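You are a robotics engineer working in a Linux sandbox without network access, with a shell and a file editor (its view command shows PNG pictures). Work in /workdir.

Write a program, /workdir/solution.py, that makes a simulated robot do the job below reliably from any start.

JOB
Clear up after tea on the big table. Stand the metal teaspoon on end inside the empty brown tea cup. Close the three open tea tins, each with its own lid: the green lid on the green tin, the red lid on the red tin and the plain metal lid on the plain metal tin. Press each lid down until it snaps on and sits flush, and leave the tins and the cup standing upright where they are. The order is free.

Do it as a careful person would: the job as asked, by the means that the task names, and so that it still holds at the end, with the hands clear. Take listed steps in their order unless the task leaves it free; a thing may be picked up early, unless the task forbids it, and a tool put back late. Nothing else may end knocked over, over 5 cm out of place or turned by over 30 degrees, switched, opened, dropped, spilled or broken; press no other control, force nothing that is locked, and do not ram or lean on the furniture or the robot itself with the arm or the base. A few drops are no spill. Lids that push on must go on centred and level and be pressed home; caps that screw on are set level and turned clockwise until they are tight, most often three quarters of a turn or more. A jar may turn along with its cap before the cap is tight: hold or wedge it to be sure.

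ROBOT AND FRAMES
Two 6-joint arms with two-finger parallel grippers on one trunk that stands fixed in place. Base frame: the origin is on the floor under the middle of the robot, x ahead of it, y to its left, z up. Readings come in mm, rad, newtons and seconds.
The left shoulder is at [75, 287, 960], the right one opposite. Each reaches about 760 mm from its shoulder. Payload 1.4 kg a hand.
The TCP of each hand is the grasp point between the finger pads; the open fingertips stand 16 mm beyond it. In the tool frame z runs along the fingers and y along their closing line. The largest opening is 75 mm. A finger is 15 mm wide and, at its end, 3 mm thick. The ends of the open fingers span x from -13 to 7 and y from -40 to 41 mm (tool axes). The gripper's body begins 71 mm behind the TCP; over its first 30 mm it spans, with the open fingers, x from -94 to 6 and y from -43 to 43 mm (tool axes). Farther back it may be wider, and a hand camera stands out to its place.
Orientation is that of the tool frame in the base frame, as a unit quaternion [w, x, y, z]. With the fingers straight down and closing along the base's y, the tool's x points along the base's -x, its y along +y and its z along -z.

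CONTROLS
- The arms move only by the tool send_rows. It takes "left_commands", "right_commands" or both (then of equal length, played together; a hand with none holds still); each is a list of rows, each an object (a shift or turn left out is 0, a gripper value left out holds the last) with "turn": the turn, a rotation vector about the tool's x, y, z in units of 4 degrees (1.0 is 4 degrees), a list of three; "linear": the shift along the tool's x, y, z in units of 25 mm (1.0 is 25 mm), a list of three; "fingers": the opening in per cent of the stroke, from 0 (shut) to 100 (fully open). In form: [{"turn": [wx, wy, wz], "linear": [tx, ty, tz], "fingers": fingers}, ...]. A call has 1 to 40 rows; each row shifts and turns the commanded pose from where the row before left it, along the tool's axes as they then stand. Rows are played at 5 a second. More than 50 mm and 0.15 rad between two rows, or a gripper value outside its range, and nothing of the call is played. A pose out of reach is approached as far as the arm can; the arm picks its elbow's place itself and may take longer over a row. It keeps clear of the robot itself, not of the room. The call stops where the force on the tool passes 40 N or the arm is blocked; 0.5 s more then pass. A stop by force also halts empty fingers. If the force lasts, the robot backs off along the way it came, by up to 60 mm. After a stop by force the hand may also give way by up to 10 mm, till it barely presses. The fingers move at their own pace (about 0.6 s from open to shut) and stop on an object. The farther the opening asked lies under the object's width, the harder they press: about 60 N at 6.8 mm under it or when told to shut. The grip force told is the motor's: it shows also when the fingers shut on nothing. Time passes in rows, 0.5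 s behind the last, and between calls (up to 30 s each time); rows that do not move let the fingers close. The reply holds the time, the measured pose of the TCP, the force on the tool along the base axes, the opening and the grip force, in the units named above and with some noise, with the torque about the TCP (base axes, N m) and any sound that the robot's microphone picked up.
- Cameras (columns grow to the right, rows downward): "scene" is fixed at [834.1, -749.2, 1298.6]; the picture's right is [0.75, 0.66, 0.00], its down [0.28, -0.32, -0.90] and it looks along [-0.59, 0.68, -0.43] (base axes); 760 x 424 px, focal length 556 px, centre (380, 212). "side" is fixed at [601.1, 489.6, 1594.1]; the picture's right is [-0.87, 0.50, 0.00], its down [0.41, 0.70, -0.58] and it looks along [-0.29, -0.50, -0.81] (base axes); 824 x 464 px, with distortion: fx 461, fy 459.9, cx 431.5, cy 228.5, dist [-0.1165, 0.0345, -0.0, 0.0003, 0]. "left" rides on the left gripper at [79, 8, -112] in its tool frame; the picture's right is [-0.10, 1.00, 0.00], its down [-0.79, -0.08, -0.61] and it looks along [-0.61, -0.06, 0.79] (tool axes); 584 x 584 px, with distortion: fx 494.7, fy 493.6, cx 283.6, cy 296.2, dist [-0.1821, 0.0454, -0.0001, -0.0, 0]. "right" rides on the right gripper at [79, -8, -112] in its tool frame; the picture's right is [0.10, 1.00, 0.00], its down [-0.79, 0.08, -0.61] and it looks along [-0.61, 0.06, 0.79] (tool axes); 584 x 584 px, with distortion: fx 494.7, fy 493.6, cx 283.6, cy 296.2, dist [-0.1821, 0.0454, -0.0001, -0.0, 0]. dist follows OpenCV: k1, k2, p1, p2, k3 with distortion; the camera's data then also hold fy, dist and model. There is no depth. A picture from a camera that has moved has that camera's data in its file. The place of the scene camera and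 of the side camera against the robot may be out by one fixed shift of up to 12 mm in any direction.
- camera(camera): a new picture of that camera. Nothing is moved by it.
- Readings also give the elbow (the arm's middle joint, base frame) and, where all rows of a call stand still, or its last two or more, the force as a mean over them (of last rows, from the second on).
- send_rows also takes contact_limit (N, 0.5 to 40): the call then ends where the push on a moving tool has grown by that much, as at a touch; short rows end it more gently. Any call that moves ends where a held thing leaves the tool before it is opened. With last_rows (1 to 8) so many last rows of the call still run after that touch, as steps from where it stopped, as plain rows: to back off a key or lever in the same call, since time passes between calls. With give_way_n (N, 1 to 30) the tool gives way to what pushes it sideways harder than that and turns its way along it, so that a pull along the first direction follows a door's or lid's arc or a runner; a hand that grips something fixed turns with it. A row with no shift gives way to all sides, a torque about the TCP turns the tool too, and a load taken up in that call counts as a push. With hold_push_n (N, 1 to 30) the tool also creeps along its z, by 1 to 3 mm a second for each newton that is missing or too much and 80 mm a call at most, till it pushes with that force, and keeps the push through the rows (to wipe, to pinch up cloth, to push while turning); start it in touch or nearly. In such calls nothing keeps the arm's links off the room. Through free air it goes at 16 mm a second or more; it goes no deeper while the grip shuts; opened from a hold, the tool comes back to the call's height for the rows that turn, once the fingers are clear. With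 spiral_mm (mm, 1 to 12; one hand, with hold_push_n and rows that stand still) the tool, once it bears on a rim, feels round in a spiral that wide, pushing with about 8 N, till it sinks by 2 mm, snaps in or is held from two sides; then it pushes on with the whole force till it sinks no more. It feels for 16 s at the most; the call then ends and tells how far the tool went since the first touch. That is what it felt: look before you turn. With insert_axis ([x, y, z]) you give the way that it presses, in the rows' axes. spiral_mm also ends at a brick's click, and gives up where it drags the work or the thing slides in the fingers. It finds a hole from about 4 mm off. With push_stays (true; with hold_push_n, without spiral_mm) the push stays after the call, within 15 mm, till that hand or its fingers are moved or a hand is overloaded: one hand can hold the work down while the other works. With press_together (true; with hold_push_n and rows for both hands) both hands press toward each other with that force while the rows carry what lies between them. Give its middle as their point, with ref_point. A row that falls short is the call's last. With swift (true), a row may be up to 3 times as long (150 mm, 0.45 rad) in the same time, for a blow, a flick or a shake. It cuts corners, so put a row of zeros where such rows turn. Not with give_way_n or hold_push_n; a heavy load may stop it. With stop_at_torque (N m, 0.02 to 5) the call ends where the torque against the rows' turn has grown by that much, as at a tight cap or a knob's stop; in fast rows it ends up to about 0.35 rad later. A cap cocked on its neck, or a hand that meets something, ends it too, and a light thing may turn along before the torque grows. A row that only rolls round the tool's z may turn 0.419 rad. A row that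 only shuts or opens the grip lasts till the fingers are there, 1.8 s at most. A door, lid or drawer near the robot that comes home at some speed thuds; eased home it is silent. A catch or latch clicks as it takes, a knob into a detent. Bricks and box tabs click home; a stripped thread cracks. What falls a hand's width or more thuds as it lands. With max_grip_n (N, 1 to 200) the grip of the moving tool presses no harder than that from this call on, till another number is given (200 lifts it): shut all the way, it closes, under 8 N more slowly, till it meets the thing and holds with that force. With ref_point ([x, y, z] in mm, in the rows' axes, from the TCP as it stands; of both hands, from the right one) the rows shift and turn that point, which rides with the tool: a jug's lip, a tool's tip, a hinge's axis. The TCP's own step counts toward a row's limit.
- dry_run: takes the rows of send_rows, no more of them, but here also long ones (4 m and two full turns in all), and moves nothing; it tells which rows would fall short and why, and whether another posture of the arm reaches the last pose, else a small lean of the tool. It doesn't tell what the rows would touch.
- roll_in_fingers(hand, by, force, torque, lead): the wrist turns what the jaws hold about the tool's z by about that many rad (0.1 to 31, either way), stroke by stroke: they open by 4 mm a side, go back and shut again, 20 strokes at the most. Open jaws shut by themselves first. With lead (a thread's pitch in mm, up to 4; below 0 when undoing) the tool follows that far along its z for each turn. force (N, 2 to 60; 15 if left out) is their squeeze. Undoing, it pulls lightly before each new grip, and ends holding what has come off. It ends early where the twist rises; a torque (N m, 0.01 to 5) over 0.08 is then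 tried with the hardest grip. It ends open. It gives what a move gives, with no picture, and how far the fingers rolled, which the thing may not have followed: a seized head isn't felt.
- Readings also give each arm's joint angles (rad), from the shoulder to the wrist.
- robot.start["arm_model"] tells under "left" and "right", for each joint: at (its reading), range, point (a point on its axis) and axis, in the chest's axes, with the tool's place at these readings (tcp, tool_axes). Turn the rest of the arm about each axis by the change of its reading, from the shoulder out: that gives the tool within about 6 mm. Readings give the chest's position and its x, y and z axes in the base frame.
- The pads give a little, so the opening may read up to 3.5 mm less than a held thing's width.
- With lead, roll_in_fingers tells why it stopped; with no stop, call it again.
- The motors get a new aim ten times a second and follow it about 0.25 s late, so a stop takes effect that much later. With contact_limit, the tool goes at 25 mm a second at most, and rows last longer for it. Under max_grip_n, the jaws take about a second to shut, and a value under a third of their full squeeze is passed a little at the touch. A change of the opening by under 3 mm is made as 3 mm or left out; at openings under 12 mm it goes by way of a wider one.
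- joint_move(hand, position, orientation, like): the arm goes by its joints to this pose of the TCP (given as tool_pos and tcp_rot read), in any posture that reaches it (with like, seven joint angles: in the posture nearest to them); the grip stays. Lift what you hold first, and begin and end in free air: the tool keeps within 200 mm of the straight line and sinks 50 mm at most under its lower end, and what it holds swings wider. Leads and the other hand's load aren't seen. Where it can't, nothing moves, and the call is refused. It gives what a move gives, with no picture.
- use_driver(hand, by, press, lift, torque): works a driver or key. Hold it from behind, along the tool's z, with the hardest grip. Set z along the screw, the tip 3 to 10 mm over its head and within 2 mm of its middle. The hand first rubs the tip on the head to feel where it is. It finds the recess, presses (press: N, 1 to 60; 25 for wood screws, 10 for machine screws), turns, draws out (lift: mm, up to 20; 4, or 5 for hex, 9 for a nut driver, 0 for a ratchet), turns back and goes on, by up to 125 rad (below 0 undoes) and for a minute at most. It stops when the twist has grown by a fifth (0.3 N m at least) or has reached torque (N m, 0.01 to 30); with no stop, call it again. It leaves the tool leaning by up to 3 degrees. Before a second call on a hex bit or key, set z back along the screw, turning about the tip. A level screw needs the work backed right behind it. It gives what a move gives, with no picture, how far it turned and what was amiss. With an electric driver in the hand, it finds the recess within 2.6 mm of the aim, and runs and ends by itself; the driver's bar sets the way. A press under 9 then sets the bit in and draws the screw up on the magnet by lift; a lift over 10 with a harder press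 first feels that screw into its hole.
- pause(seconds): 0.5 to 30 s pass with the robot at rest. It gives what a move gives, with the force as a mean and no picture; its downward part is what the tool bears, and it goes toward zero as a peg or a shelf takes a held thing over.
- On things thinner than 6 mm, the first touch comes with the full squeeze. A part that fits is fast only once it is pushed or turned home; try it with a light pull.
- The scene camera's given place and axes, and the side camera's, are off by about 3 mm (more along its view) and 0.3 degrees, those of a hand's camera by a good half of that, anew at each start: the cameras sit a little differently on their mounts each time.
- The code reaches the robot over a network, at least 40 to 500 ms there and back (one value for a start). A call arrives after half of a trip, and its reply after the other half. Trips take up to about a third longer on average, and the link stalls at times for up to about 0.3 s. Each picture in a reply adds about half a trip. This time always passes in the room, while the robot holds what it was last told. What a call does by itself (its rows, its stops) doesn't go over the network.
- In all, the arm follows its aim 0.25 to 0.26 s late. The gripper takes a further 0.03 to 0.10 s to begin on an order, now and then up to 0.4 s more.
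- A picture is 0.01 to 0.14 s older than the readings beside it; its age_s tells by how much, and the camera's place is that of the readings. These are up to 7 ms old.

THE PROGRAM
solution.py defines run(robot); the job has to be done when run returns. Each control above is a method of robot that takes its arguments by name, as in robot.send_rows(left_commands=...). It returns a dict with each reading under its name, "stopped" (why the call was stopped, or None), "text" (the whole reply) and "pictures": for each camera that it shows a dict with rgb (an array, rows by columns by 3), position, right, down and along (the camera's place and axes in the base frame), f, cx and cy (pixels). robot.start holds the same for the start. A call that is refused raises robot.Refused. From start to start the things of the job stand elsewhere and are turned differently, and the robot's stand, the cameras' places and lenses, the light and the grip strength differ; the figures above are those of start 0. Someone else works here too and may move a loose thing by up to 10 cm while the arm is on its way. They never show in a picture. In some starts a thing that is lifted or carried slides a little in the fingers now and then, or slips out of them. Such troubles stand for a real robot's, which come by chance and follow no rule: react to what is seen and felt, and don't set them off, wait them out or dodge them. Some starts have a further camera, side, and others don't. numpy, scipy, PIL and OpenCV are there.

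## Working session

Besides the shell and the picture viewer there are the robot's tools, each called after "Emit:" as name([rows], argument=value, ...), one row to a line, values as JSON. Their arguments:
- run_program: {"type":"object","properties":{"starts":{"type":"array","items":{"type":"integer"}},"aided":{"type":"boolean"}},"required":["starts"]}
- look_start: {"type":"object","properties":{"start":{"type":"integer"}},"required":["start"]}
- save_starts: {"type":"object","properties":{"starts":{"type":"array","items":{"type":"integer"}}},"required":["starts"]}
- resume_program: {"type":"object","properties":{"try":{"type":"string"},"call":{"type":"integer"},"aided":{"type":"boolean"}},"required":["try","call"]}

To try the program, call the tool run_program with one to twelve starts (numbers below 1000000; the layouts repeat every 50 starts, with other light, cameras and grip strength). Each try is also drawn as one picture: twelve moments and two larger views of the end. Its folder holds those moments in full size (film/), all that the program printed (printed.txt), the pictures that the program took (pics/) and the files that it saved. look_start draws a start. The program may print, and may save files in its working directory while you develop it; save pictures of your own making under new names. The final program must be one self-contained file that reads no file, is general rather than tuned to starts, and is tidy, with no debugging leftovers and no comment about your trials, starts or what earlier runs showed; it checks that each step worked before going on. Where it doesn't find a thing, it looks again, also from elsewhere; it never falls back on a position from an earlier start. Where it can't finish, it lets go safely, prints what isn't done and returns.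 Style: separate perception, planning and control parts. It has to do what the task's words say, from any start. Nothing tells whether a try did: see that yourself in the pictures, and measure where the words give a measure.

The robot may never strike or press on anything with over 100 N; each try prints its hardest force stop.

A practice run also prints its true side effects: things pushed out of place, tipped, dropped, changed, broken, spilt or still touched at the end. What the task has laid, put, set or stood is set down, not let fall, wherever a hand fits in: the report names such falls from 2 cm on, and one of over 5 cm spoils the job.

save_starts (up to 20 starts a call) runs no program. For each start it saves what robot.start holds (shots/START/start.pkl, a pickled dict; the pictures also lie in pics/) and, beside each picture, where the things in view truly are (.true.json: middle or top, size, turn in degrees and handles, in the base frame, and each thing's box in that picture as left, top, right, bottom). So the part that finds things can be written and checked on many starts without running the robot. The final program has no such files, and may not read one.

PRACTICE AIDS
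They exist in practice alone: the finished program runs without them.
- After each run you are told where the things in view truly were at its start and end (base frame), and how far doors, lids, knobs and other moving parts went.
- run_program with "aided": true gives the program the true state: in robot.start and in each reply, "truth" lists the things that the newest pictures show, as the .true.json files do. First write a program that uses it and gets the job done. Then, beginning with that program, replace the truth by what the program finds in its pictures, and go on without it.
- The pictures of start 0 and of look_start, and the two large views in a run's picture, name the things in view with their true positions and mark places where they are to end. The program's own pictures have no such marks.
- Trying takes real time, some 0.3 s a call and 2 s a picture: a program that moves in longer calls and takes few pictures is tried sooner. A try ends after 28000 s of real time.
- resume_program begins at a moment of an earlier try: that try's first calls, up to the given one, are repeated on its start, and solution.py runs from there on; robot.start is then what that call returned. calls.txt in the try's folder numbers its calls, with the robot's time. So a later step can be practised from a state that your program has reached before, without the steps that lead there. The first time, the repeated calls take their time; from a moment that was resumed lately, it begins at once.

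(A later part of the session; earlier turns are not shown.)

```bash
cd /workdir && cat dev/src/30_plan.py dev/src/40_control.py
```

```text
# ============================================================ planning

CLEAR_HEIGHT = TABLE + 165.0
NO_LOAD = np.zeros((0, 3))
GRIP_DEPTH = 5.0
HANDLE_OPENING, BOWL_OPENING = 28.0, 50.0
CUP_DEPTH = 69.0
CUP_ENTRY = CUP_DEPTH + 15.0
GOOD, FAIR, POOR = 16.0, 8.0, -12.0
CAMERA_HULL = np.array(list(product((-24, 24), (-24, 24), (2, -28))), float)
WRIST_HULL = np.array(list(product((-80, 0), (-36, 36), (-100, -200))), float)


def wire(hulls):
    """Points on all the lines between the corners of each of some convex bodies."""
    lines = [np.linspace(a, b, 2 + int(length(b - a) / 20)) for hull in hulls for a, b in combinations(hull, 2)]
    return np.unique(np.vstack(lines).round(), axis=0)


class LidPlan(NamedTuple):
    merit: float
    side: str
    yaw: float
    pitch: float


class SpoonGrip(NamedTuple):
    """A grip on the spoon at along, facing its bowl (1) or its handle's end (-1).

    The hand leans along the spoon by pitch and, in tight places, to the side by roll.
    """
    facing: int
    pitch: float
    along: float
    roll: float = 0.0

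    @property
    def opening(self):
        return HANDLE_OPENING if self.along < SPOON.NECK else BOWL_OPENING

    @property
    def awkwardness(self):
        """The middle of the handle is the surest place to hold."""
        return np.interp(self.along, (-56, -42, -28, -10, 8, SPOON.BOWL), (7, 2, 0, 0, 2, 6)) + 12 * abs(self.roll)

    @property
    def suits_cup(self):
        return self.facing > 0 and not self.roll and SPOON.TIP - self.along > CUP_DEPTH + 25

    def held(self):
        """The spoon's pose in the tool frame, if the fingertips were on the table as they shut."""
        axes = rot_x(self.roll) @ hand_axes(0.0 if self.facing > 0 else np.pi, self.pitch)
        tips = np.array(list(product((-7, 7), (-self.opening / 2, self.opening / 2), [16]))) @ axes.T
        pos = np.array([self.along - 11 * axes[0, 2], -11 * axes[1, 2], 0.5 - tips[:, 2].min()])
        return Pose(pos, axes).inverse()

    def load(self):
        return self.held().apply(SPOON.hull())

    def hand_for(self, spoon):
        return Pose(spoon.pos, spoon.axes).then(self.held().inverse())


class SpoonPlan(NamedTuple):
    """With lay_at, the spoon is only laid down there, to be taken anew."""
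    merit: float
    side: str
    grip: SpoonGrip
    lay_at: Pose


def gap_to(posts, points):
    """The least distance from points to upright cylinders; below zero inside."""
    out = length(points[:, None, :2] - posts[:, :2]) - posts[:, 2]
    over = points[:, None, 2] - posts[:, 3]
    return np.min(np.where((out > 0) & (over > 0), np.hypot(out, over), np.maximum(out, over)), initial=np.inf)


def lid_way(top, yaw, pitch):
    """Hand poses at a lid with its top there: to look at it, just behind it, and round it."""
    grasp = Pose(top - GRIP_DEPTH * UP, hand_axes(yaw, pitch))
    behind = grasp.shifted(-35 * heading(yaw))
    return behind.shifted(48 * UP), behind, grasp


def lid_in_hand(pitch):
    return lid_way(np.zeros(3), 0.0, pitch)[2].inverse().then(standing(np.zeros(3)))


def spoon_in_cup(rim, yaw, lean):
    """The spoon with its bowl on the cup's bottom and its handle leaning away from yaw, just off the rim."""
    axes = rot_z(yaw) @ rot_y(np.pi / 2 - lean)
    tip = rim - CUP_DEPTH * UP + max(CUP_DEPTH * np.tan(lean) - 19, 0.0) * heading(yaw)
    return Pose(tip - axes @ [SPOON.TIP, 0, SPOON.bowl_height], axes)


class Planner:
    """Chooses poses that one arm reaches and in which its hand keeps clear of the things on the table."""

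    def __init__(self, model, scene):
        self.model, self.scene = model, scene
        self.failed_grips = []
        camera = model.mount.apply(CAMERA_HULL)
        stalk = np.vstack([camera[camera[:, 2] < model.mount.pos[2]], [[0, -20, -110], [0, 20, -110]]])
        self.hands = {opening: wire([WRIST_HULL, camera, stalk] + gripper_hulls(opening))
                      for opening in (OPEN, HANDLE_OPENING, BOWL_OPENING)}

    def hover(self, pose, load=NO_LOAD):
        """A pose above the given one, drawn in if need be, with hand and load over everything on the table."""
        lowest = pose.apply(np.vstack([self.hands[OPEN], load]))[:, 2].min()
        above = pose.shifted(max(CLEAR_HEIGHT - lowest, 0.0) * UP)
        inward = -heading(self.model.bearing(pose.pos))
        choices = (above.shifted(back * inward) for back in range(0, 150, 20))
        return next((choice for choice in choices if self.model.room(choice) > 0.03), above)

    def viewpoint(self, point, yaw, height=345.0):
        """A reachable pose with the camera that high over the table and the point in its clear field, or None."""
        for pitch in np.arange(10, 45, 8) * DEG:
            axes = hand_axes(yaw, pitch)
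            sight = axes @ rot_y(-20 * DEG) @ UP
            eye = point + sight * (TABLE + height - point[2]) / sight[2]
            pose = Pose(eye - axes @ self.model.mount.pos, axes)
            if self.model.room(pose) > 0.1:
                return pose
        return None

    def merit(self, way, target, place, opening=OPEN, load=NO_LOAD):
        """How good it is to come down from above and go through the poses of way; -inf if out of reach.

        It counts the gap to other things and to the table, the joints' room, and how far the hand
        juts out behind the target, where things stand that are not known.
        """
        room = min(self.model.room(pose) for pose in way)
        if room < 0.03:
            return -np.inf
        above = self.hover(way[0], load)
        if self.model.room(above) < 0.03:
            return -np.inf
        way = [Pose(pos, above.axes) for pos in np.linspace(above.pos, way[0].pos, 4)[1:-1]] + list(way)
        hand = self.hands[opening]
        points = np.vstack([pose.apply(np.vstack([hand, load])) for pose in way])
        bulk = np.vstack([pose.apply(hand[hand[:, 2] < -35]) for pose in way])
        gap = min(gap_to(self.scene.posts(target), points), gap_to(self.scene.posts(), bulk), bulk[:, 2].min() - TABLE)
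        return min(gap, 10 + 0.5 * (gap - 10), 18) + 30 * min(room, 0.2) - 0.3 * self.jut(points, place) - 6

    def jut(self, points, place):
        limit = max(self.scene.depth(place) + 45, self.scene.back())
        return np.max(self.scene.depth(points[points[:, 2] < TABLE + 200]), initial=limit) - limit

    def approach(self, name, top, pitch, load=NO_LOAD):
        """The best (merit, yaw) for taking a lid whose top is there, or for bringing it there as a load."""
        bearing = self.model.bearing(top)
        far = 0.02 * (length(top - self.model.kinematics.foot) - 450)
        options = []
        for turn in np.arange(-100, 101, 10) * DEG:
            way = lid_way(top, bearing + turn, pitch)
            merit = self.merit(way[::2] if len(load) else way, name, top, load=load)
            options.append((merit - 7 * abs(turn) - far, bearing + turn))
        return max(options)

    def onto_tin(self, tin, pitch, load):
        return self.approach(tin, self.scene.places[tin] + LID_RISE * UP, pitch, load)

    def lay_lid(self, lid, top, pitch, load):
        """The top and the yaw for laying a lid down: where it lay or, if that is no longer clear, beside it."""
        options = []
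        for place in [top] + [spot.pos for spot in self.scene.spots_near(top, [0.0], 20 * circle(UP, 4))][:20]:
            merit, yaw = self.approach(lid, place, pitch, load)
            options.append((merit, place, yaw))
            if merit > 0:
                break
        return max(options, key=lambda option: option[0])[1:]

    def plan_lid(self, lid, tin):
        plans = []
        for pitch in np.array([30, 35, 25, 40, 20]) * DEG:
            taking, yaw = self.approach(lid, self.scene.places[lid], pitch)
            setting, _ = self.onto_tin(tin, pitch, lid_in_hand(pitch).apply(self.scene.shapes[lid].hull()))
            merit = 0.75 * min(taking, setting) + 0.25 * max(taking, setting) - 0.25 * abs(pitch / DEG - 30)
            plans.append(LidPlan(merit, self.model.side, yaw, pitch))
            if merit > GOOD:
                break
        return max(plans)

    def plan_press(self, tin):
        merit, yaw = self.approach(tin, self.scene.places[tin], 30 * DEG)
        return LidPlan(merit, self.model.side, yaw, 30 * DEG)

    def at_spoon(self, grip, spoon):
        """The merit of taking the spoon, or laying it down, in that pose with that grip."""
        merit = self.merit([grip.hand_for(spoon)], "spoon", self.scene.spoon.pos, grip.opening, grip.load())
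        return merit - grip.awkwardness - 2 * self.failed_grips.count(grip)

    def low_way(self, grip, start, goal, place, rises=(0, 15, 35, 70)):
        """The lowest clear way that takes the spoon from start to over a goal near place; empty if there is none."""
        body, posts = np.vstack([self.hands[grip.opening], grip.load()]), self.scene.posts("spoon")
        lows = [pose.apply(body)[:, 2].min() for pose in (start, goal)]
        farthest = max(self.scene.spoon.pos, place, key=self.scene.depth)
        for rise in rises:
            way = [pose.shifted((max(lows) + rise - low) * UP) for pose, low in zip((start, goal), lows)]
            if self.model.room(way[1]) > 0.03 and gap_to(posts, way[1].apply(body)) > 14:
                poses = [self.model.between(*way, part) for part in np.linspace(0.05, 1, 16)]
                points = np.vstack([pose.apply(body) for pose in poses])
                gap = min(gap_to(posts, points), points[:, 2].min() - TABLE)
                if gap > 14 and min(map(self.model.room, poses)) > 0.03 and self.jut(points, farthest) < 20:
                    return way
        return []

    def toward_cup(self, grip, start, in_cup):
        """A low way that brings the spoon level toward the cup and farther onto the table; may be empty."""
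        def safety(spoon, rise=0):
            nearest_to_edge = self.scene.depth(spoon.apply(np.outer([0, 2 * SPOON.END], [1, 0, 0]))).min()
            return nearest_to_edge - 0.1 * length(spoon.pos - in_cup.pos) - rise

        def turned(place, more=0.0):
            """The spoon lying level, with the wrist rolled about as the cup needs it."""
            swing = self.model.bearing(place) - self.model.bearing(in_cup.pos)
            return Pose(np.append(place[:2], TABLE + 25), rot_z(yaw_of(in_cup.axes[:, 0]) + swing + more))

        shifts = np.array(list(product(range(-180, 61, 20), range(-320, 121, 40), [0]))) @ self.scene.table_axes.T
        spoons = [turned(in_cup.pos + shift, more) for shift, more in product(shifts, (0, 20 * DEG, -20 * DEG))]
        as_it_is = min(safety(self.scene.spoon), safety(turned(self.scene.spoon.pos)))
        options = [(spoon, rise) for spoon, rise in product(spoons, (0, 25))
                   if safety(spoon, rise) > as_it_is and self.scene.depth(spoon.pos - self.scene.spoon.pos) > -15]
        entry = grip.hand_for(in_cup).shifted(CUP_ENTRY * UP)
        for spoon, rise in sorted(options, key=lambda option: -safety(*option)):
            way = self.low_way(grip, start, grip.hand_for(spoon), in_cup.pos, [rise])
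            if way and self.low_way(grip, way[1], entry, in_cup.pos):
                return way
        return []

    def into_cup(self, grip):
        """The best (merit, yaw, lean) for standing the spoon in the cup from that grip."""
        rim, options = self.scene.places["cup"], []
        if self.viewpoint(rim, self.model.bearing(rim)) is None:
            return -np.inf, 0.0, 0.0
        for yaw, lean in product(np.arange(0, 360, 15) * DEG, np.array([12, 20, 26]) * DEG):
            hand = grip.hand_for(spoon_in_cup(rim, yaw, lean))
            merit = self.merit([hand.shifted(CUP_ENTRY * UP), hand], "cup", rim, grip.opening, grip.load())
            options.append((merit - 0.15 * abs(lean / DEG - 20) - 2 * abs(self.model.joints(hand)[5]), yaw, lean))
        return max(options)


def spoon_grips():
    pitches, places = np.arange(-16, 33, 8) * DEG, (-28.0, -42.0, -56.0, -10.0, 8.0, SPOON.BOWL)
    choices = [*product((1, -1), pitches, places),
               *product((1, -1), pitches[::2], places[3:], (-12 * DEG, 12 * DEG)),
               *product((1, -1), pitches[:5:2], places[3:], (-24 * DEG, 24 * DEG))]
    return [SpoonGrip(*choice) for choice in choices]


def plan_spoon(planners, scene):
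    """How to take the spoon so that it can be stood in the cup, or else to lay it down more handily."""
    grips = list(product(planners, spoon_grips()))
    for_cup = [(planner.into_cup(grip)[0], planner, grip) for planner, grip in grips if grip.suits_cup]
    for_cup = sorted((entry for entry in for_cup if entry[0] > 0), key=lambda entry: -entry[0])

    def direct(spoon):
        best = SpoonPlan(-np.inf, "", None, None)
        for merit, planner, grip in for_cup:
            if merit > best.merit:
                best = max(best, SpoonPlan(min(merit, planner.at_spoon(grip, spoon)), planner.model.side, grip, None),
                           key=lambda plan: plan.merit)
        return best

    best = direct(scene.spoon)
    takes = sorted(((planner.at_spoon(grip, scene.spoon), planner, grip) for planner, grip in grips),
                   key=lambda entry: -entry[0])[:8]
    ends = np.outer([SPOON.END, SPOON.BOWL], [1, 0, 0])
    for spoon in scene.spots_near(scene.spoon.pos, np.arange(0, 360, 30) * DEG, ends):
        if best.merit > FAIR:
            break
        later = direct(spoon).merit
        for merit, planner, grip in takes:
            if min(merit, later) - 3 > best.merit:
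                merit = min(merit, later, planner.at_spoon(grip, spoon)) - 3
                best = max(best, SpoonPlan(merit, planner.model.side, grip, spoon), key=lambda plan: plan.merit)
    return best


# ============================================================ control

class Setback(Exception):
    """A step did not work out; the job may try it again."""


class Arm:
    """Brings one hand to true poses, although its joints are soft and stick."""

    LAG = np.array([3.0, 9.0, 9.0, 5.0, 5.0, 5.0]) * 1e-3
    CLOSE_ENOUGH = np.array([1.0, 1.5, 1.5, 3.0, 3.0, 4.0]) * 1e-3
    STIFFNESS = np.array([80.0, 80.0, 80.0, 60.0, 10.0, 10.0]) * 1e3
    REST = {"linear": [0.0, 0.0, 0.0]}

    def __init__(self, robot, side):
        self.robot, self.side = robot, side
        self.model = ArmModel(robot.start, side)
        self.snaps = 0
        self.read(robot.start)
        self.aim = self.joints

    @property
    def pose(self):
        return self.model.pose(self.joints)

    def read(self, reply):
        self.reply = reply
        self.joints = self.model.kinematics.inverse(read_pose(reply, self.side))
        self.opening = reply[f"{self.side}_grip_width"]
        self.snaps += "snap" in str(reply.get("heard", ""))

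    def anchor(self):
        """In free air, command the pose that the hand has, so that the commanded pose is known exactly."""
        keys = "tool_pos", "tcp_rot", "joint angles"
        position, orientation, like = (self.reply[f"{self.side}_{key}"] for key in keys)
        self.aim = self.joints
        try:
            self.read(self.robot.joint_move(hand=self.side, position=position, orientation=orientation, like=like))
        except self.robot.Refused as refusal:
            print(f"{self.side} arm: {refusal}")

    def send(self, rows):
        try:
            self.read(self.robot.send_rows(**{f"{self.side}_commands": rows}))
        except self.robot.Refused as refusal:
            raise Setback(str(refusal)) from refusal
        if self.reply["stopped"] or "out of reach" in self.reply["text"]:
            self.aim = self.joints
            raise Setback(self.reply["stopped"] or "a pose was out of reach")

    def steps(self, start, end, turn_rate):
        """The way between two sets of joint angles, as rows of allowed size with the angles they lead to."""
        step = self.model.kinematics.pose(start).inverse().then(self.model.kinematics.pose(end))
        turn = turn_of(step.axes)
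        if length(step.pos) < 48 and length(turn) < turn_rate:
            return [({"linear": (step.pos / 25).tolist(), "turn": (turn / (4 * DEG)).tolist()}, end)]
        middle = (start + end) / 2
        return self.steps(start, middle, turn_rate) + self.steps(middle, end, turn_rate)

    def follow(self, aims, turn_rate=0.145):
        """Lead the commanded pose through these joint angles, kept within the joints' limits."""
        aims = [self.model.kinematics.allowed(aim) for aim in aims]
        steps = [step for start, end in zip([self.aim] + aims, aims) for step in self.steps(start, end, turn_rate)]
        for first in range(0, len(steps), 39):
            rows, reached = zip(*steps[first:first + 39])
            self.send([*rows, self.REST])
            self.aim = reached[-1]

    def move(self, *goals, step=30.0):
        """Take the TCP along straight lines, easing in and out, each joint led by its friction's lag."""
        start, joints, aims = self.pose, self.joints, []
        lead = np.clip(self.aim - joints, -self.LAG, self.LAG)
        for goal in goals:
            swing = np.abs(self.model.joints(goal) - joints).max()
            count = int(max(length(goal.pos - start.pos) / step, swing / 0.09)) + 2
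            for part in (1 - np.cos(np.linspace(0, np.pi, count + 1)[1:])) / 2:
                before, joints = joints, self.model.joints(self.model.between(start, goal, part))
                lead = np.where(np.abs(joints - before) > 3e-4, np.sign(joints - before) * self.LAG, lead)
                aims.append(joints + lead)
            start = goal
        self.follow(aims)

    def settle(self, goal, within=1.0, tries=5):
        """Work off what friction leaves of a move, till the TCP is that near to the goal."""
        target = self.model.joints(goal)
        for _ in range(tries):
            if length((goal.pos - self.pose.pos) * [1, 1, 0.6]) < within:
                break
            miss, pull = target - self.joints, self.aim - self.joints
            way = np.sign(miss)
            lead = way * np.clip(way * pull, 0.7 * self.LAG, 3 * self.LAG)
            self.follow([np.where(np.abs(miss) > self.CLOSE_ENOUGH, target + lead, self.aim)])
        note('  settle', self.pose.pos - goal.pos, np.degrees(turn_of(self.pose.axes @ goal.axes.T)), _)  #D

    def nudge(self, shift):
        """Shift the commanded pose, whatever the hand is touching."""
        self.follow([self.model.joints(self.model.pose(self.aim).shifted(shift))])

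    def bear(self, pose, force):
        """Hold a pose at the hand's present height and push down, by stretching each joint's spring."""
        joints = self.model.joints(pose.shifted((self.pose.pos - pose.pos)[2] * UP))
        stretch = self.model.kinematics.levers(joints) @ (-force * UP) / self.STIFFNESS
        self.follow([joints + stretch], turn_rate=0.03)

    def set_fingers(self, opening):
        self.send([{"fingers": 100 * opening / OPEN}, self.REST])

    def look(self):
        view = View(self.robot.camera(camera=self.side)["pictures"][self.side], self.model, self.opening)
        self.joints = view.joints
        return view

    def look_from_afar(self):
        return Picture(self.robot.camera(camera="scene")["pictures"]["scene"])
```

```bash
cd /workdir && cat dev/src/50_job.py
```

```text
# ============================================================ the job

COLOURS = ("green", "red", "metal")
ATTEMPTS = 5
ROUNDS = 9


class Hand:
    """One arm with its planner, and what it carries."""

    def __init__(self, arm, scene):
        self.arm, self.scene = arm, scene
        self.planner = Planner(arm.model, scene)
        self.outward = np.sign(arm.model.kinematics.foot[1])
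        self.shape = self.held = None

    def load(self):
        return self.held.apply(self.shape.hull()) if self.held else NO_LOAD

    def lift(self):
        self.arm.move(self.arm.pose.shifted(25 * UP), step=8.0)

    def travel(self, goal):
        """Go up, over the things, and down to the goal."""
        ends = self.arm.pose, goal
        up, over = (self.planner.hover(pose, self.load()) for pose in ends)
        way = [pose for pose, end in zip((up, over), ends) if length(pose.pos - end.pos) > 3]
        self.arm.move(*way, goal)

    def come_down(self, goal):
        self.arm.settle(goal.shifted((self.arm.pose.pos - goal.pos)[2] * UP), within=1.5, tries=3)
        self.arm.move(goal, step=5.0)
        self.arm.settle(goal, within=1.5, tries=2)

    def park(self):
        rest = Pose(self.arm.model.kinematics.foot + [200, 150 * self.outward, 40], hand_axes(0.0, 5 * DEG))
        if length(self.arm.pose.pos - rest.pos) > 40:
            self.travel(rest)

    def look(self):
        """A picture, with what a held lid hides left out."""
        view = self.arm.look()
        if isinstance(self.shape, Round):
            held = find_in_hand(view, self.shape, self.held)
            if held is None:
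                raise Setback("the lid is not seen between the fingers")
            note('  held', held.pos, np.degrees(turn_of(turn_between(self.held.axes[:,2], held.axes[:,2]))))  #D
            self.held = held
            view.cover(view.hand.apply(self.load()))
        return view

    def look_at(self, point, yaw):
        """A picture of a point from above, in a list that is empty if the arm cannot get there."""
        pose = self.planner.viewpoint(point, yaw)
        if pose is None:
            return []
        self.travel(pose)
        return [self.look()]

    def sweep(self, turn):
        """Pictures of this arm's half of the table."""
        points = ((370, 290, 14), (510, 290, 100), (510, 90, 100), (370, 90, 14))
        return [view for x, y, height in points
                for view in self.look_at(np.array([x, y * self.outward, TABLE + height]), -turn * self.outward)]

    def spot(self, name):
        """Look where a thing was and, if it is gone, round about."""
        place = self.scene.place_of(name)
        bearing = self.arm.model.bearing(place)
        for ahead, aside, turn in ((0, 0, 0), (-70, 0, 0), (60, 0, 0), (0, 80, -0.5), (0, -80, 0.5)):
            if name in self.scene.take_in(self.look_at(place + rot_z(bearing) @ [ahead, aside, 0], bearing + turn)):
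                note('spot', name, self.scene.place_of(name), ahead, aside)  #D
                return
        self.scene.forget(name)
        raise Setback(f"the {name} is not where it was")

    def let_go(self, opening, retreat):
        self.arm.set_fingers(opening)
        self.shape = self.held = None
        self.arm.move(self.arm.pose.shifted(retreat), step=8.0)

    def put_down(self):
        """As a last resort, lower what the hand holds till it rests on something, and let go."""
        height = self.arm.pose.apply(self.load())[:, 2].min() - TABLE
        with suppress(Setback):
            self.arm.move(self.arm.pose.shifted(-height * UP), step=4.0)
        self.let_go(min(self.arm.opening + 25, OPEN), 30 * UP)

    def press(self, seat):
        """Push down ever harder with the hand at that pose, till a snap is heard or the robot stops it."""
        snaps = self.arm.snaps
        with suppress(Setback):
            for force in range(4, 46, 3):
                self.arm.bear(seat, force)
                note('  press', force, self.arm.pose.pos - seat.pos)  #D
                if self.arm.snaps > snaps:
                    break
        for _ in range(2):
            self.arm.bear(seat, 1.0)


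class Work:
    """Something done with one thing in one hand. After a setback, the thing is put back where it lay."""

    def __init__(self, hand, name):
        self.hand, self.arm, self.scene, self.name = hand, hand.arm, hand.scene, name

    def __enter__(self):
        return self

    def __exit__(self, kind, setback, trace):
        if kind is not Setback:
            return
        for _ in range(3):
            with suppress(Setback):
                self.give_up()
                return
        if self.hand.held:
            self.scene.forget(self.name)
            self.hand.put_down()

    def give_up(self):
        self.arm.send([Arm.REST] * 3)
        if self.hand.held and not self.still_held():
            note('LOST', self.name)  #D
            self.hand.shape = self.hand.held = None
            self.scene.forget(self.name)
        if not self.hand.held:
            self.arm.set_fingers(min(self.arm.opening + 25, OPEN))
        self.hand.lift()
        self.arm.anchor()
        if self.hand.held:
            self.put_back()


class LidWork(Work):
    """Takes one lid to its tin and presses it home."""

    TILT = 6 * DEG
    SHORT = 4.5

    def __init__(self, hand, lid, tin, plan):
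        super().__init__(hand, lid)
        self.tin, self.plan, self.yaw, self.pitch = tin, plan, plan.yaw, plan.pitch
        self.shape, self.lay_at = self.scene.shapes[lid], self.scene.places[lid]

    def still_held(self):
        return self.arm.opening > self.shape.radius

    def slide_round(self, rise):
        """Slide the open fingers round the lid from behind, which centres it; its pose in the hand, or None."""
        self.hand.travel(lid_way(self.scene.places[self.name], self.yaw, self.pitch)[0])
        fix = self.scene.confirm(self.hand.look(), self.name)
        if fix is None:
            raise Setback(f"the {self.name} is not where it was")
        note('lid', fix.pos, fix.score)  #D
        _, behind, grasp = lid_way(fix.pos + rise * UP, self.yaw, self.pitch)
        self.arm.move(behind, step=12.0)
        self.arm.settle(behind)
        for _ in range(3):
            self.arm.move(grasp, step=3.0)
            self.arm.settle(grasp, within=2.0, tries=3)
            view = self.hand.look()
            held = find_in_hand(view, self.shape, lid_in_hand(self.pitch))
            if held is None:
                break
            grasp = lid_way(view.hand.apply(held.pos) + rise * UP, self.yaw, self.pitch)[2]
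            note('  round', view.hand.apply(held.pos) - fix.pos, grasp.pos - view.hand.pos)  #D
            if length(grasp.pos - view.hand.pos) < 4.0:
                return held
        return None

    def take(self):
        self.arm.set_fingers(OPEN)
        held = self.slide_round(0.0) or self.slide_round(4.0)
        if held is None:
            raise Setback(f"the {self.name} did not come between the fingers")
        self.arm.set_fingers(0.0)
        if self.arm.opening < 2 * self.shape.radius - 7:
            raise Setback(f"the fingers missed the {self.name}")
        self.hand.shape, self.hand.held = self.shape, held
        self.scene.forget(self.name)
        self.hand.lift()

    def put_back(self):
        with suppress(Setback):
            self.hand.look()
        top, self.yaw = self.hand.planner.lay_lid(self.name, self.lay_at, self.pitch, self.hand.load())
        goal = self.hand_with(top - self.shape.height * UP)
        self.hand.travel(goal.shifted(25 * UP))
        self.hand.come_down(goal)
        self.hand.let_go(OPEN, 15 * UP - 30 * heading(self.yaw))
        self.scene.places[self.name] = top

    def hand_with(self, mouth, tilt=0.0):
        """The hand's pose with the middle of the lid's mouth there and its near edge lowered by tilt."""
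        axes = hand_axes(self.yaw, self.pitch)
        axis = np.cos(tilt) * UP - np.sin(tilt) * heading(self.yaw)
        axes = turn_between(axes @ self.hand.held.axes[:, 2], axis) @ axes
        return Pose(mouth - axes @ self.hand.held.apply(-self.shape.height * UP), axes)

    def mouth(self):
        return self.arm.pose.then(self.hand.held).apply(-self.shape.height * UP)

    def face_tin(self):
        """Carry the lid to just short of the tin; the middle of the tin's top, or None if it is not there."""
        merit, self.yaw = self.hand.planner.onto_tin(self.tin, self.pitch, self.hand.load())
        if merit < POOR:
            raise Setback(f"the {self.tin} cannot be reached with the lid")
        self.hand.travel(self.hand_with(self.scene.places[self.tin] - 35 * heading(self.yaw) + 27 * UP))
        fix = self.scene.confirm(self.hand.look(), self.tin)
        note('tin', merit, fix and (fix.pos, round(fix.score,2), round(fix.seen,2)))  #D
        return fix and fix.pos

    def hook(self, top):
        """Hook the lid's near edge behind the neck and slide it on till it drops over; whether it did."""
        frame = rot_z(self.yaw)
        start = self.hand_with(top + frame @ [-self.SHORT, 0, 11], self.TILT)
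        self.arm.move(start, step=8.0)
        self.arm.settle(start, within=2.5, tries=2)
        fix = fit(self.hand.look(), self.scene.shapes[self.tin], standing(top), (3.0, 3.0, 1.0), 0.3 * DEG)
        note('  tin again', fix.pos - top, fix.score, fix.seen)  #D
        if fix.score < 0.45:
            return False
        self.arm.move(self.hand_with(fix.pos + frame @ [-self.SHORT, 0, 0], self.TILT), step=3.0)
        for _ in range(20):
            ahead, aside, over = (self.mouth() - fix.pos) @ frame
            sag = (self.arm.pose.pos - self.arm.model.pose(self.arm.aim).pos)[2]
            note('  hook', np.array([ahead, aside, over, sag]))  #D
            if over < -9:
                return True
            if ahead > 7:
                break
            forward = 1.5 if over < 1 or sag > 12 else -0.5 * (ahead + self.SHORT)
            self.arm.nudge(frame @ [forward, -0.5 * aside, -1.5 if sag < 14 else 0.0])
        return False

    def put_on(self):
        """Set the lid on the tin, press it down and let go."""
        for _ in range(ATTEMPTS):
            top = self.face_tin()
            if top is None:
                self.hand.spot(self.tin)
            elif self.hook(top):
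                self.hand.press(self.hand_with(self.mouth()))
                self.hand.let_go(OPEN, 15 * UP - 40 * heading(self.yaw))
                return
            else:
                self.hand.lift()
        raise Setback(f"the {self.name} did not go onto the {self.tin}")


class PressWork(Work):
    """Presses a lid that lies on its tin home, with the fingertips from above."""

    FINGERTIP = np.array([7.0, 0.0, 16.0])

    def press(self, plan):
        self.arm.set_fingers(OPEN)
        self.hand.travel(lid_way(self.scene.places[self.name], plan.yaw, plan.pitch)[0])
        fix = self.scene.confirm(self.hand.look(), self.name)
        if fix is None:
            raise Setback(f"the {self.name} is not where it was")
        self.arm.set_fingers(36.0)
        axes = hand_axes(plan.yaw, plan.pitch)
        seat = Pose(fix.pos - axes @ self.FINGERTIP, axes)
        self.arm.move(seat.shifted(15 * UP), step=8.0)
        self.hand.come_down(seat)
        self.hand.press(seat)
        self.hand.lift()
        self.hand.let_go(OPEN, -35 * heading(plan.yaw))


class SpoonWork(Work):
    """Takes the spoon by its handle and stands it in the cup, or lays it down more handily."""

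    SINK = 5.0

    def __init__(self, hand, grip):
        super().__init__(hand, "spoon")
        self.grip = grip
        self.in_cup = self.earlier = None

    def still_held(self):
        return self.arm.opening > 0.5

    def take(self):
        self.arm.set_fingers(self.grip.opening)
        self.hand.travel(self.grip.hand_for(self.scene.spoon).shifted(30 * UP))
        fix = find_spoon_close_by(self.hand.look(), self.scene.spoon)
        if fix is None:
            raise Setback("the spoon is not where it was")
        self.scene.spoon = Pose(np.append(fix.pos[:2], TABLE), rot_z(yaw_of(fix.axes[:, 0])))
        goal = self.grip.hand_for(self.scene.spoon)
        self.hand.come_down(goal.shifted(-self.SINK * UP))
        if length(self.arm.pose.pos - goal.pos) > 9:
            raise Setback("the hand did not get down to the spoon")
        self.arm.set_fingers(0.0)
        if not self.still_held():
            raise Setback("the fingers missed the spoon")
        self.hand.shape, self.hand.held = SPOON, self.grip.held()
        self.hand.lift()
        note('spoon grip', self.arm.opening)  #D
        self.hand.look()  #D

    def give_up(self):
        self.hand.planner.failed_grips.append(self.grip)
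        super().give_up()

    def put_back(self):
        self.lay(self.scene.spoon)

    def carry(self, spoon, over):
        """Bring the spoon that far over a pose, no higher than the things on the way need."""
        goal = self.grip.hand_for(spoon).shifted(over * UP)
        way = self.hand.planner.low_way(self.grip, self.arm.pose, goal, spoon.pos)
        note('carry low', way and way[1].pos - goal.pos)  #D
        if way:
            self.arm.move(*way, goal)
        else:
            self.hand.travel(goal)

    def lay(self, spoon):
        self.carry(spoon, 25.0)
        self.hand.come_down(self.grip.hand_for(spoon))
        self.scene.spoon = spoon
        self.hand.let_go(self.grip.opening, 30 * UP)

    def find_cup(self):
        """See where the cup stands, and choose the pose that the spoon is to have in it."""
        self.hand.spot("cup")
        self.earlier = self.arm.look_from_afar()
        merit, yaw, lean = self.hand.planner.into_cup(self.grip)
        note('into cup', merit, yaw / DEG, lean / DEG)  #D
        if merit < POOR:
            raise Setback("the cup cannot be reached with the spoon")
        self.in_cup = spoon_in_cup(self.scene.places["cup"], yaw, lean)

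    def cup_has_gone(self):
        return cup_has_gone(self.earlier, self.arm.look_from_afar(), self.scene.places["cup"])

    def lower_into_cup(self):
        """Bring the spoon upright over the cup and lower it; whether the cup was still there."""
        goal = self.grip.hand_for(self.in_cup)
        self.carry(self.in_cup, CUP_ENTRY)
        self.arm.settle(goal.shifted(CUP_ENTRY * UP), within=2.0)
        self.hand.look()  #D
        if self.cup_has_gone():
            return False
        self.arm.move(goal.shifted(12 * UP), step=8.0)
        self.hand.come_down(goal)
        self.hand.look()  #D
        note('in cup', self.arm.pose.pos - goal.pos, self.arm.opening)  #D
        if not self.still_held() or length(self.arm.pose.pos - goal.pos) > 15:
            raise Setback("the spoon did not go into the cup")
        return True

    def stand(self):
        way = self.hand.planner.toward_cup(self.grip, self.arm.pose, self.in_cup)
        note('swing', way and way[1].pos - self.arm.pose.pos)  #D
        self.arm.move(*way)
        for _ in range(ATTEMPTS):
            if self.lower_into_cup():
                break
            self.find_cup()
        else:
            raise Setback("the cup is not where it was")
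        self.scene.forget("spoon")
        self.hand.let_go(self.grip.opening + 18, -45 * self.arm.pose.axes[:, 2] + 15 * UP)
        if not any(self.stands_in_cup(view) for view in self.views_of_cup()):
            raise Setback("the spoon is not seen in the cup")

    def views_of_cup(self):
        """Pictures of the cup, taken as they are asked for: from where the hand is, then from other sides."""
        yield self.hand.look()
        self.hand.spot("cup")
        rim = self.scene.places["cup"]
        for turn in (0.0, 0.5, -0.5):
            yield from self.hand.look_at(rim, self.arm.model.bearing(rim) + turn)

    def stands_in_cup(self, view):
        cup = find_close_by(view, "cup", CUP, self.scene.places["cup"])
        note('  cup seen', cup is not None)  #D
        return cup is not None and handle_shows(view, cup.pos)


class Job:
    def __init__(self, robot):
        arms = [Arm(robot, side) for side in ("left", "right")]
        self.scene = Scene([arm.model for arm in arms])
        self.hands = {arm.side: Hand(arm, self.scene) for arm in arms}
        self.planners = [hand.planner for hand in self.hands.values()]
        self.left_to_do = [f"{colour} tin" for colour in COLOURS] + ["spoon"]
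        self.snapped = set()

    def use(self, side):
        """The hand of that side, with the other one out of its way."""
        for hand in self.hands.values():
            if hand.arm.side != side:
                hand.park()
        return self.hands[side]

    def survey(self, turn):
        views = []
        for side in self.hands:
            hand = self.use(side)
            hand.arm.set_fingers(OPEN)
            own = hand.sweep(turn)
            centre_camera(hand.arm.model, own)
            views += own
        self.scene.take_in(views)
        note('survey', {k: v[:2].round() for k, v in self.scene.places.items()}, self.scene.place_of('spoon'))  #D

    def search(self, *names):
        """Survey the table, from ever other sides, till the named things are found."""
        for turn in (0.0, 0.5, -0.4, None):
            missing = [name for name in names if self.scene.place_of(name) is None]
            if missing and turn is None:
                raise Setback("not found: " + ", ".join(missing))
            if missing:
                self.survey(turn)

    def fresh_plan(self, name, make_plan):
        """The plan for a thing, made after the hand that is to carry it out has seen it from above."""
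        plan = make_plan()
        for _ in range(3):
            if plan.merit < POOR:
                break
            side = plan.side
            self.use(side).spot(name)
            plan = make_plan()
            if plan.side == side and plan.merit >= POOR:
                note('plan', name, plan.side, plan.merit, (plan.yaw/DEG, plan.pitch/DEG) if name!='spoon' else (plan.grip, plan.lay_at and (plan.lay_at.pos, yaw_of(plan.lay_at.axes[:,0])/DEG)))  #D
                return plan
        raise Setback(f"no way to get at the {name}")

    def plan_lid(self, lid, tin):
        return max(planner.plan_lid(lid, tin) for planner in self.planners)

    def close(self, tin):
        lid = tin.replace("tin", "lid")
        if lid in self.scene.shapes:
            self.search(lid, tin)
            plan = self.fresh_plan(lid, lambda: self.plan_lid(lid, tin))
            hand = self.use(plan.side)
            snaps = hand.arm.snaps
            with LidWork(hand, lid, tin, plan) as work:
                work.take()
                work.put_on()
            self.scene.put_together(lid, tin)
        else:
            self.search(tin)
            plan = self.fresh_plan(tin, lambda: max(planner.plan_press(tin) for planner in self.planners))
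            hand = self.use(plan.side)
            snaps = hand.arm.snaps
            with PressWork(hand, tin) as work:
                work.press(plan)
        if hand.arm.snaps > snaps:
            self.snapped.add(tin)
        fix = self.scene.confirm(hand.look(), tin)
        note('closed', tin in self.snapped, fix and (fix.pos, fix.score))  #D
        if fix is None:
            hand.spot(tin)
        if tin not in self.snapped:
            raise Setback(f"the {lid} has not snapped on")
        self.left_to_do.remove(tin)

    def stand_spoon(self):
        self.search("spoon", "cup")
        plan = self.fresh_plan("spoon", lambda: plan_spoon(self.planners, self.scene))
        with SpoonWork(self.use(plan.side), plan.grip) as work:
            if plan.lay_at:
                work.take()
                work.lay(plan.lay_at)
            else:
                work.find_cup()
                work.take()
                work.stand()
                self.left_to_do.remove("spoon")

    def ease(self, name):
        """How easy a part of the job is as things stand. The spoon comes last, when the lids are out of its way."""
        lid = name.replace("tin", "lid")
        return self.plan_lid(lid, name).merit if {lid, name} <= set(self.scene.places) else -np.inf

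    def do(self):
        for hand in self.hands.values():
            hand.arm.anchor()
        with suppress(Setback):
            self.search("spoon", *self.scene.shapes)
        self.scene.square_up()
        note('table', yaw_of(self.scene.table_axes[:, 0]) / DEG)  #D
        for _ in range(ROUNDS):
            this_round = list(self.left_to_do)
            while this_round and not any(hand.held for hand in self.hands.values()):
                name = max(this_round, key=self.ease)
                this_round.remove(name)
                try:
                    if name == "spoon":
                        self.stand_spoon()
                    else:
                        self.close(name)
                except Setback as setback:
                    print(f"{name}: {setback}")
        for hand in self.hands.values():
            with suppress(Setback):
                hand.park()
        print("not done: " + ", ".join(self.left_to_do) if self.left_to_do else "all done")


def run(robot):
    Job(robot).do()
```

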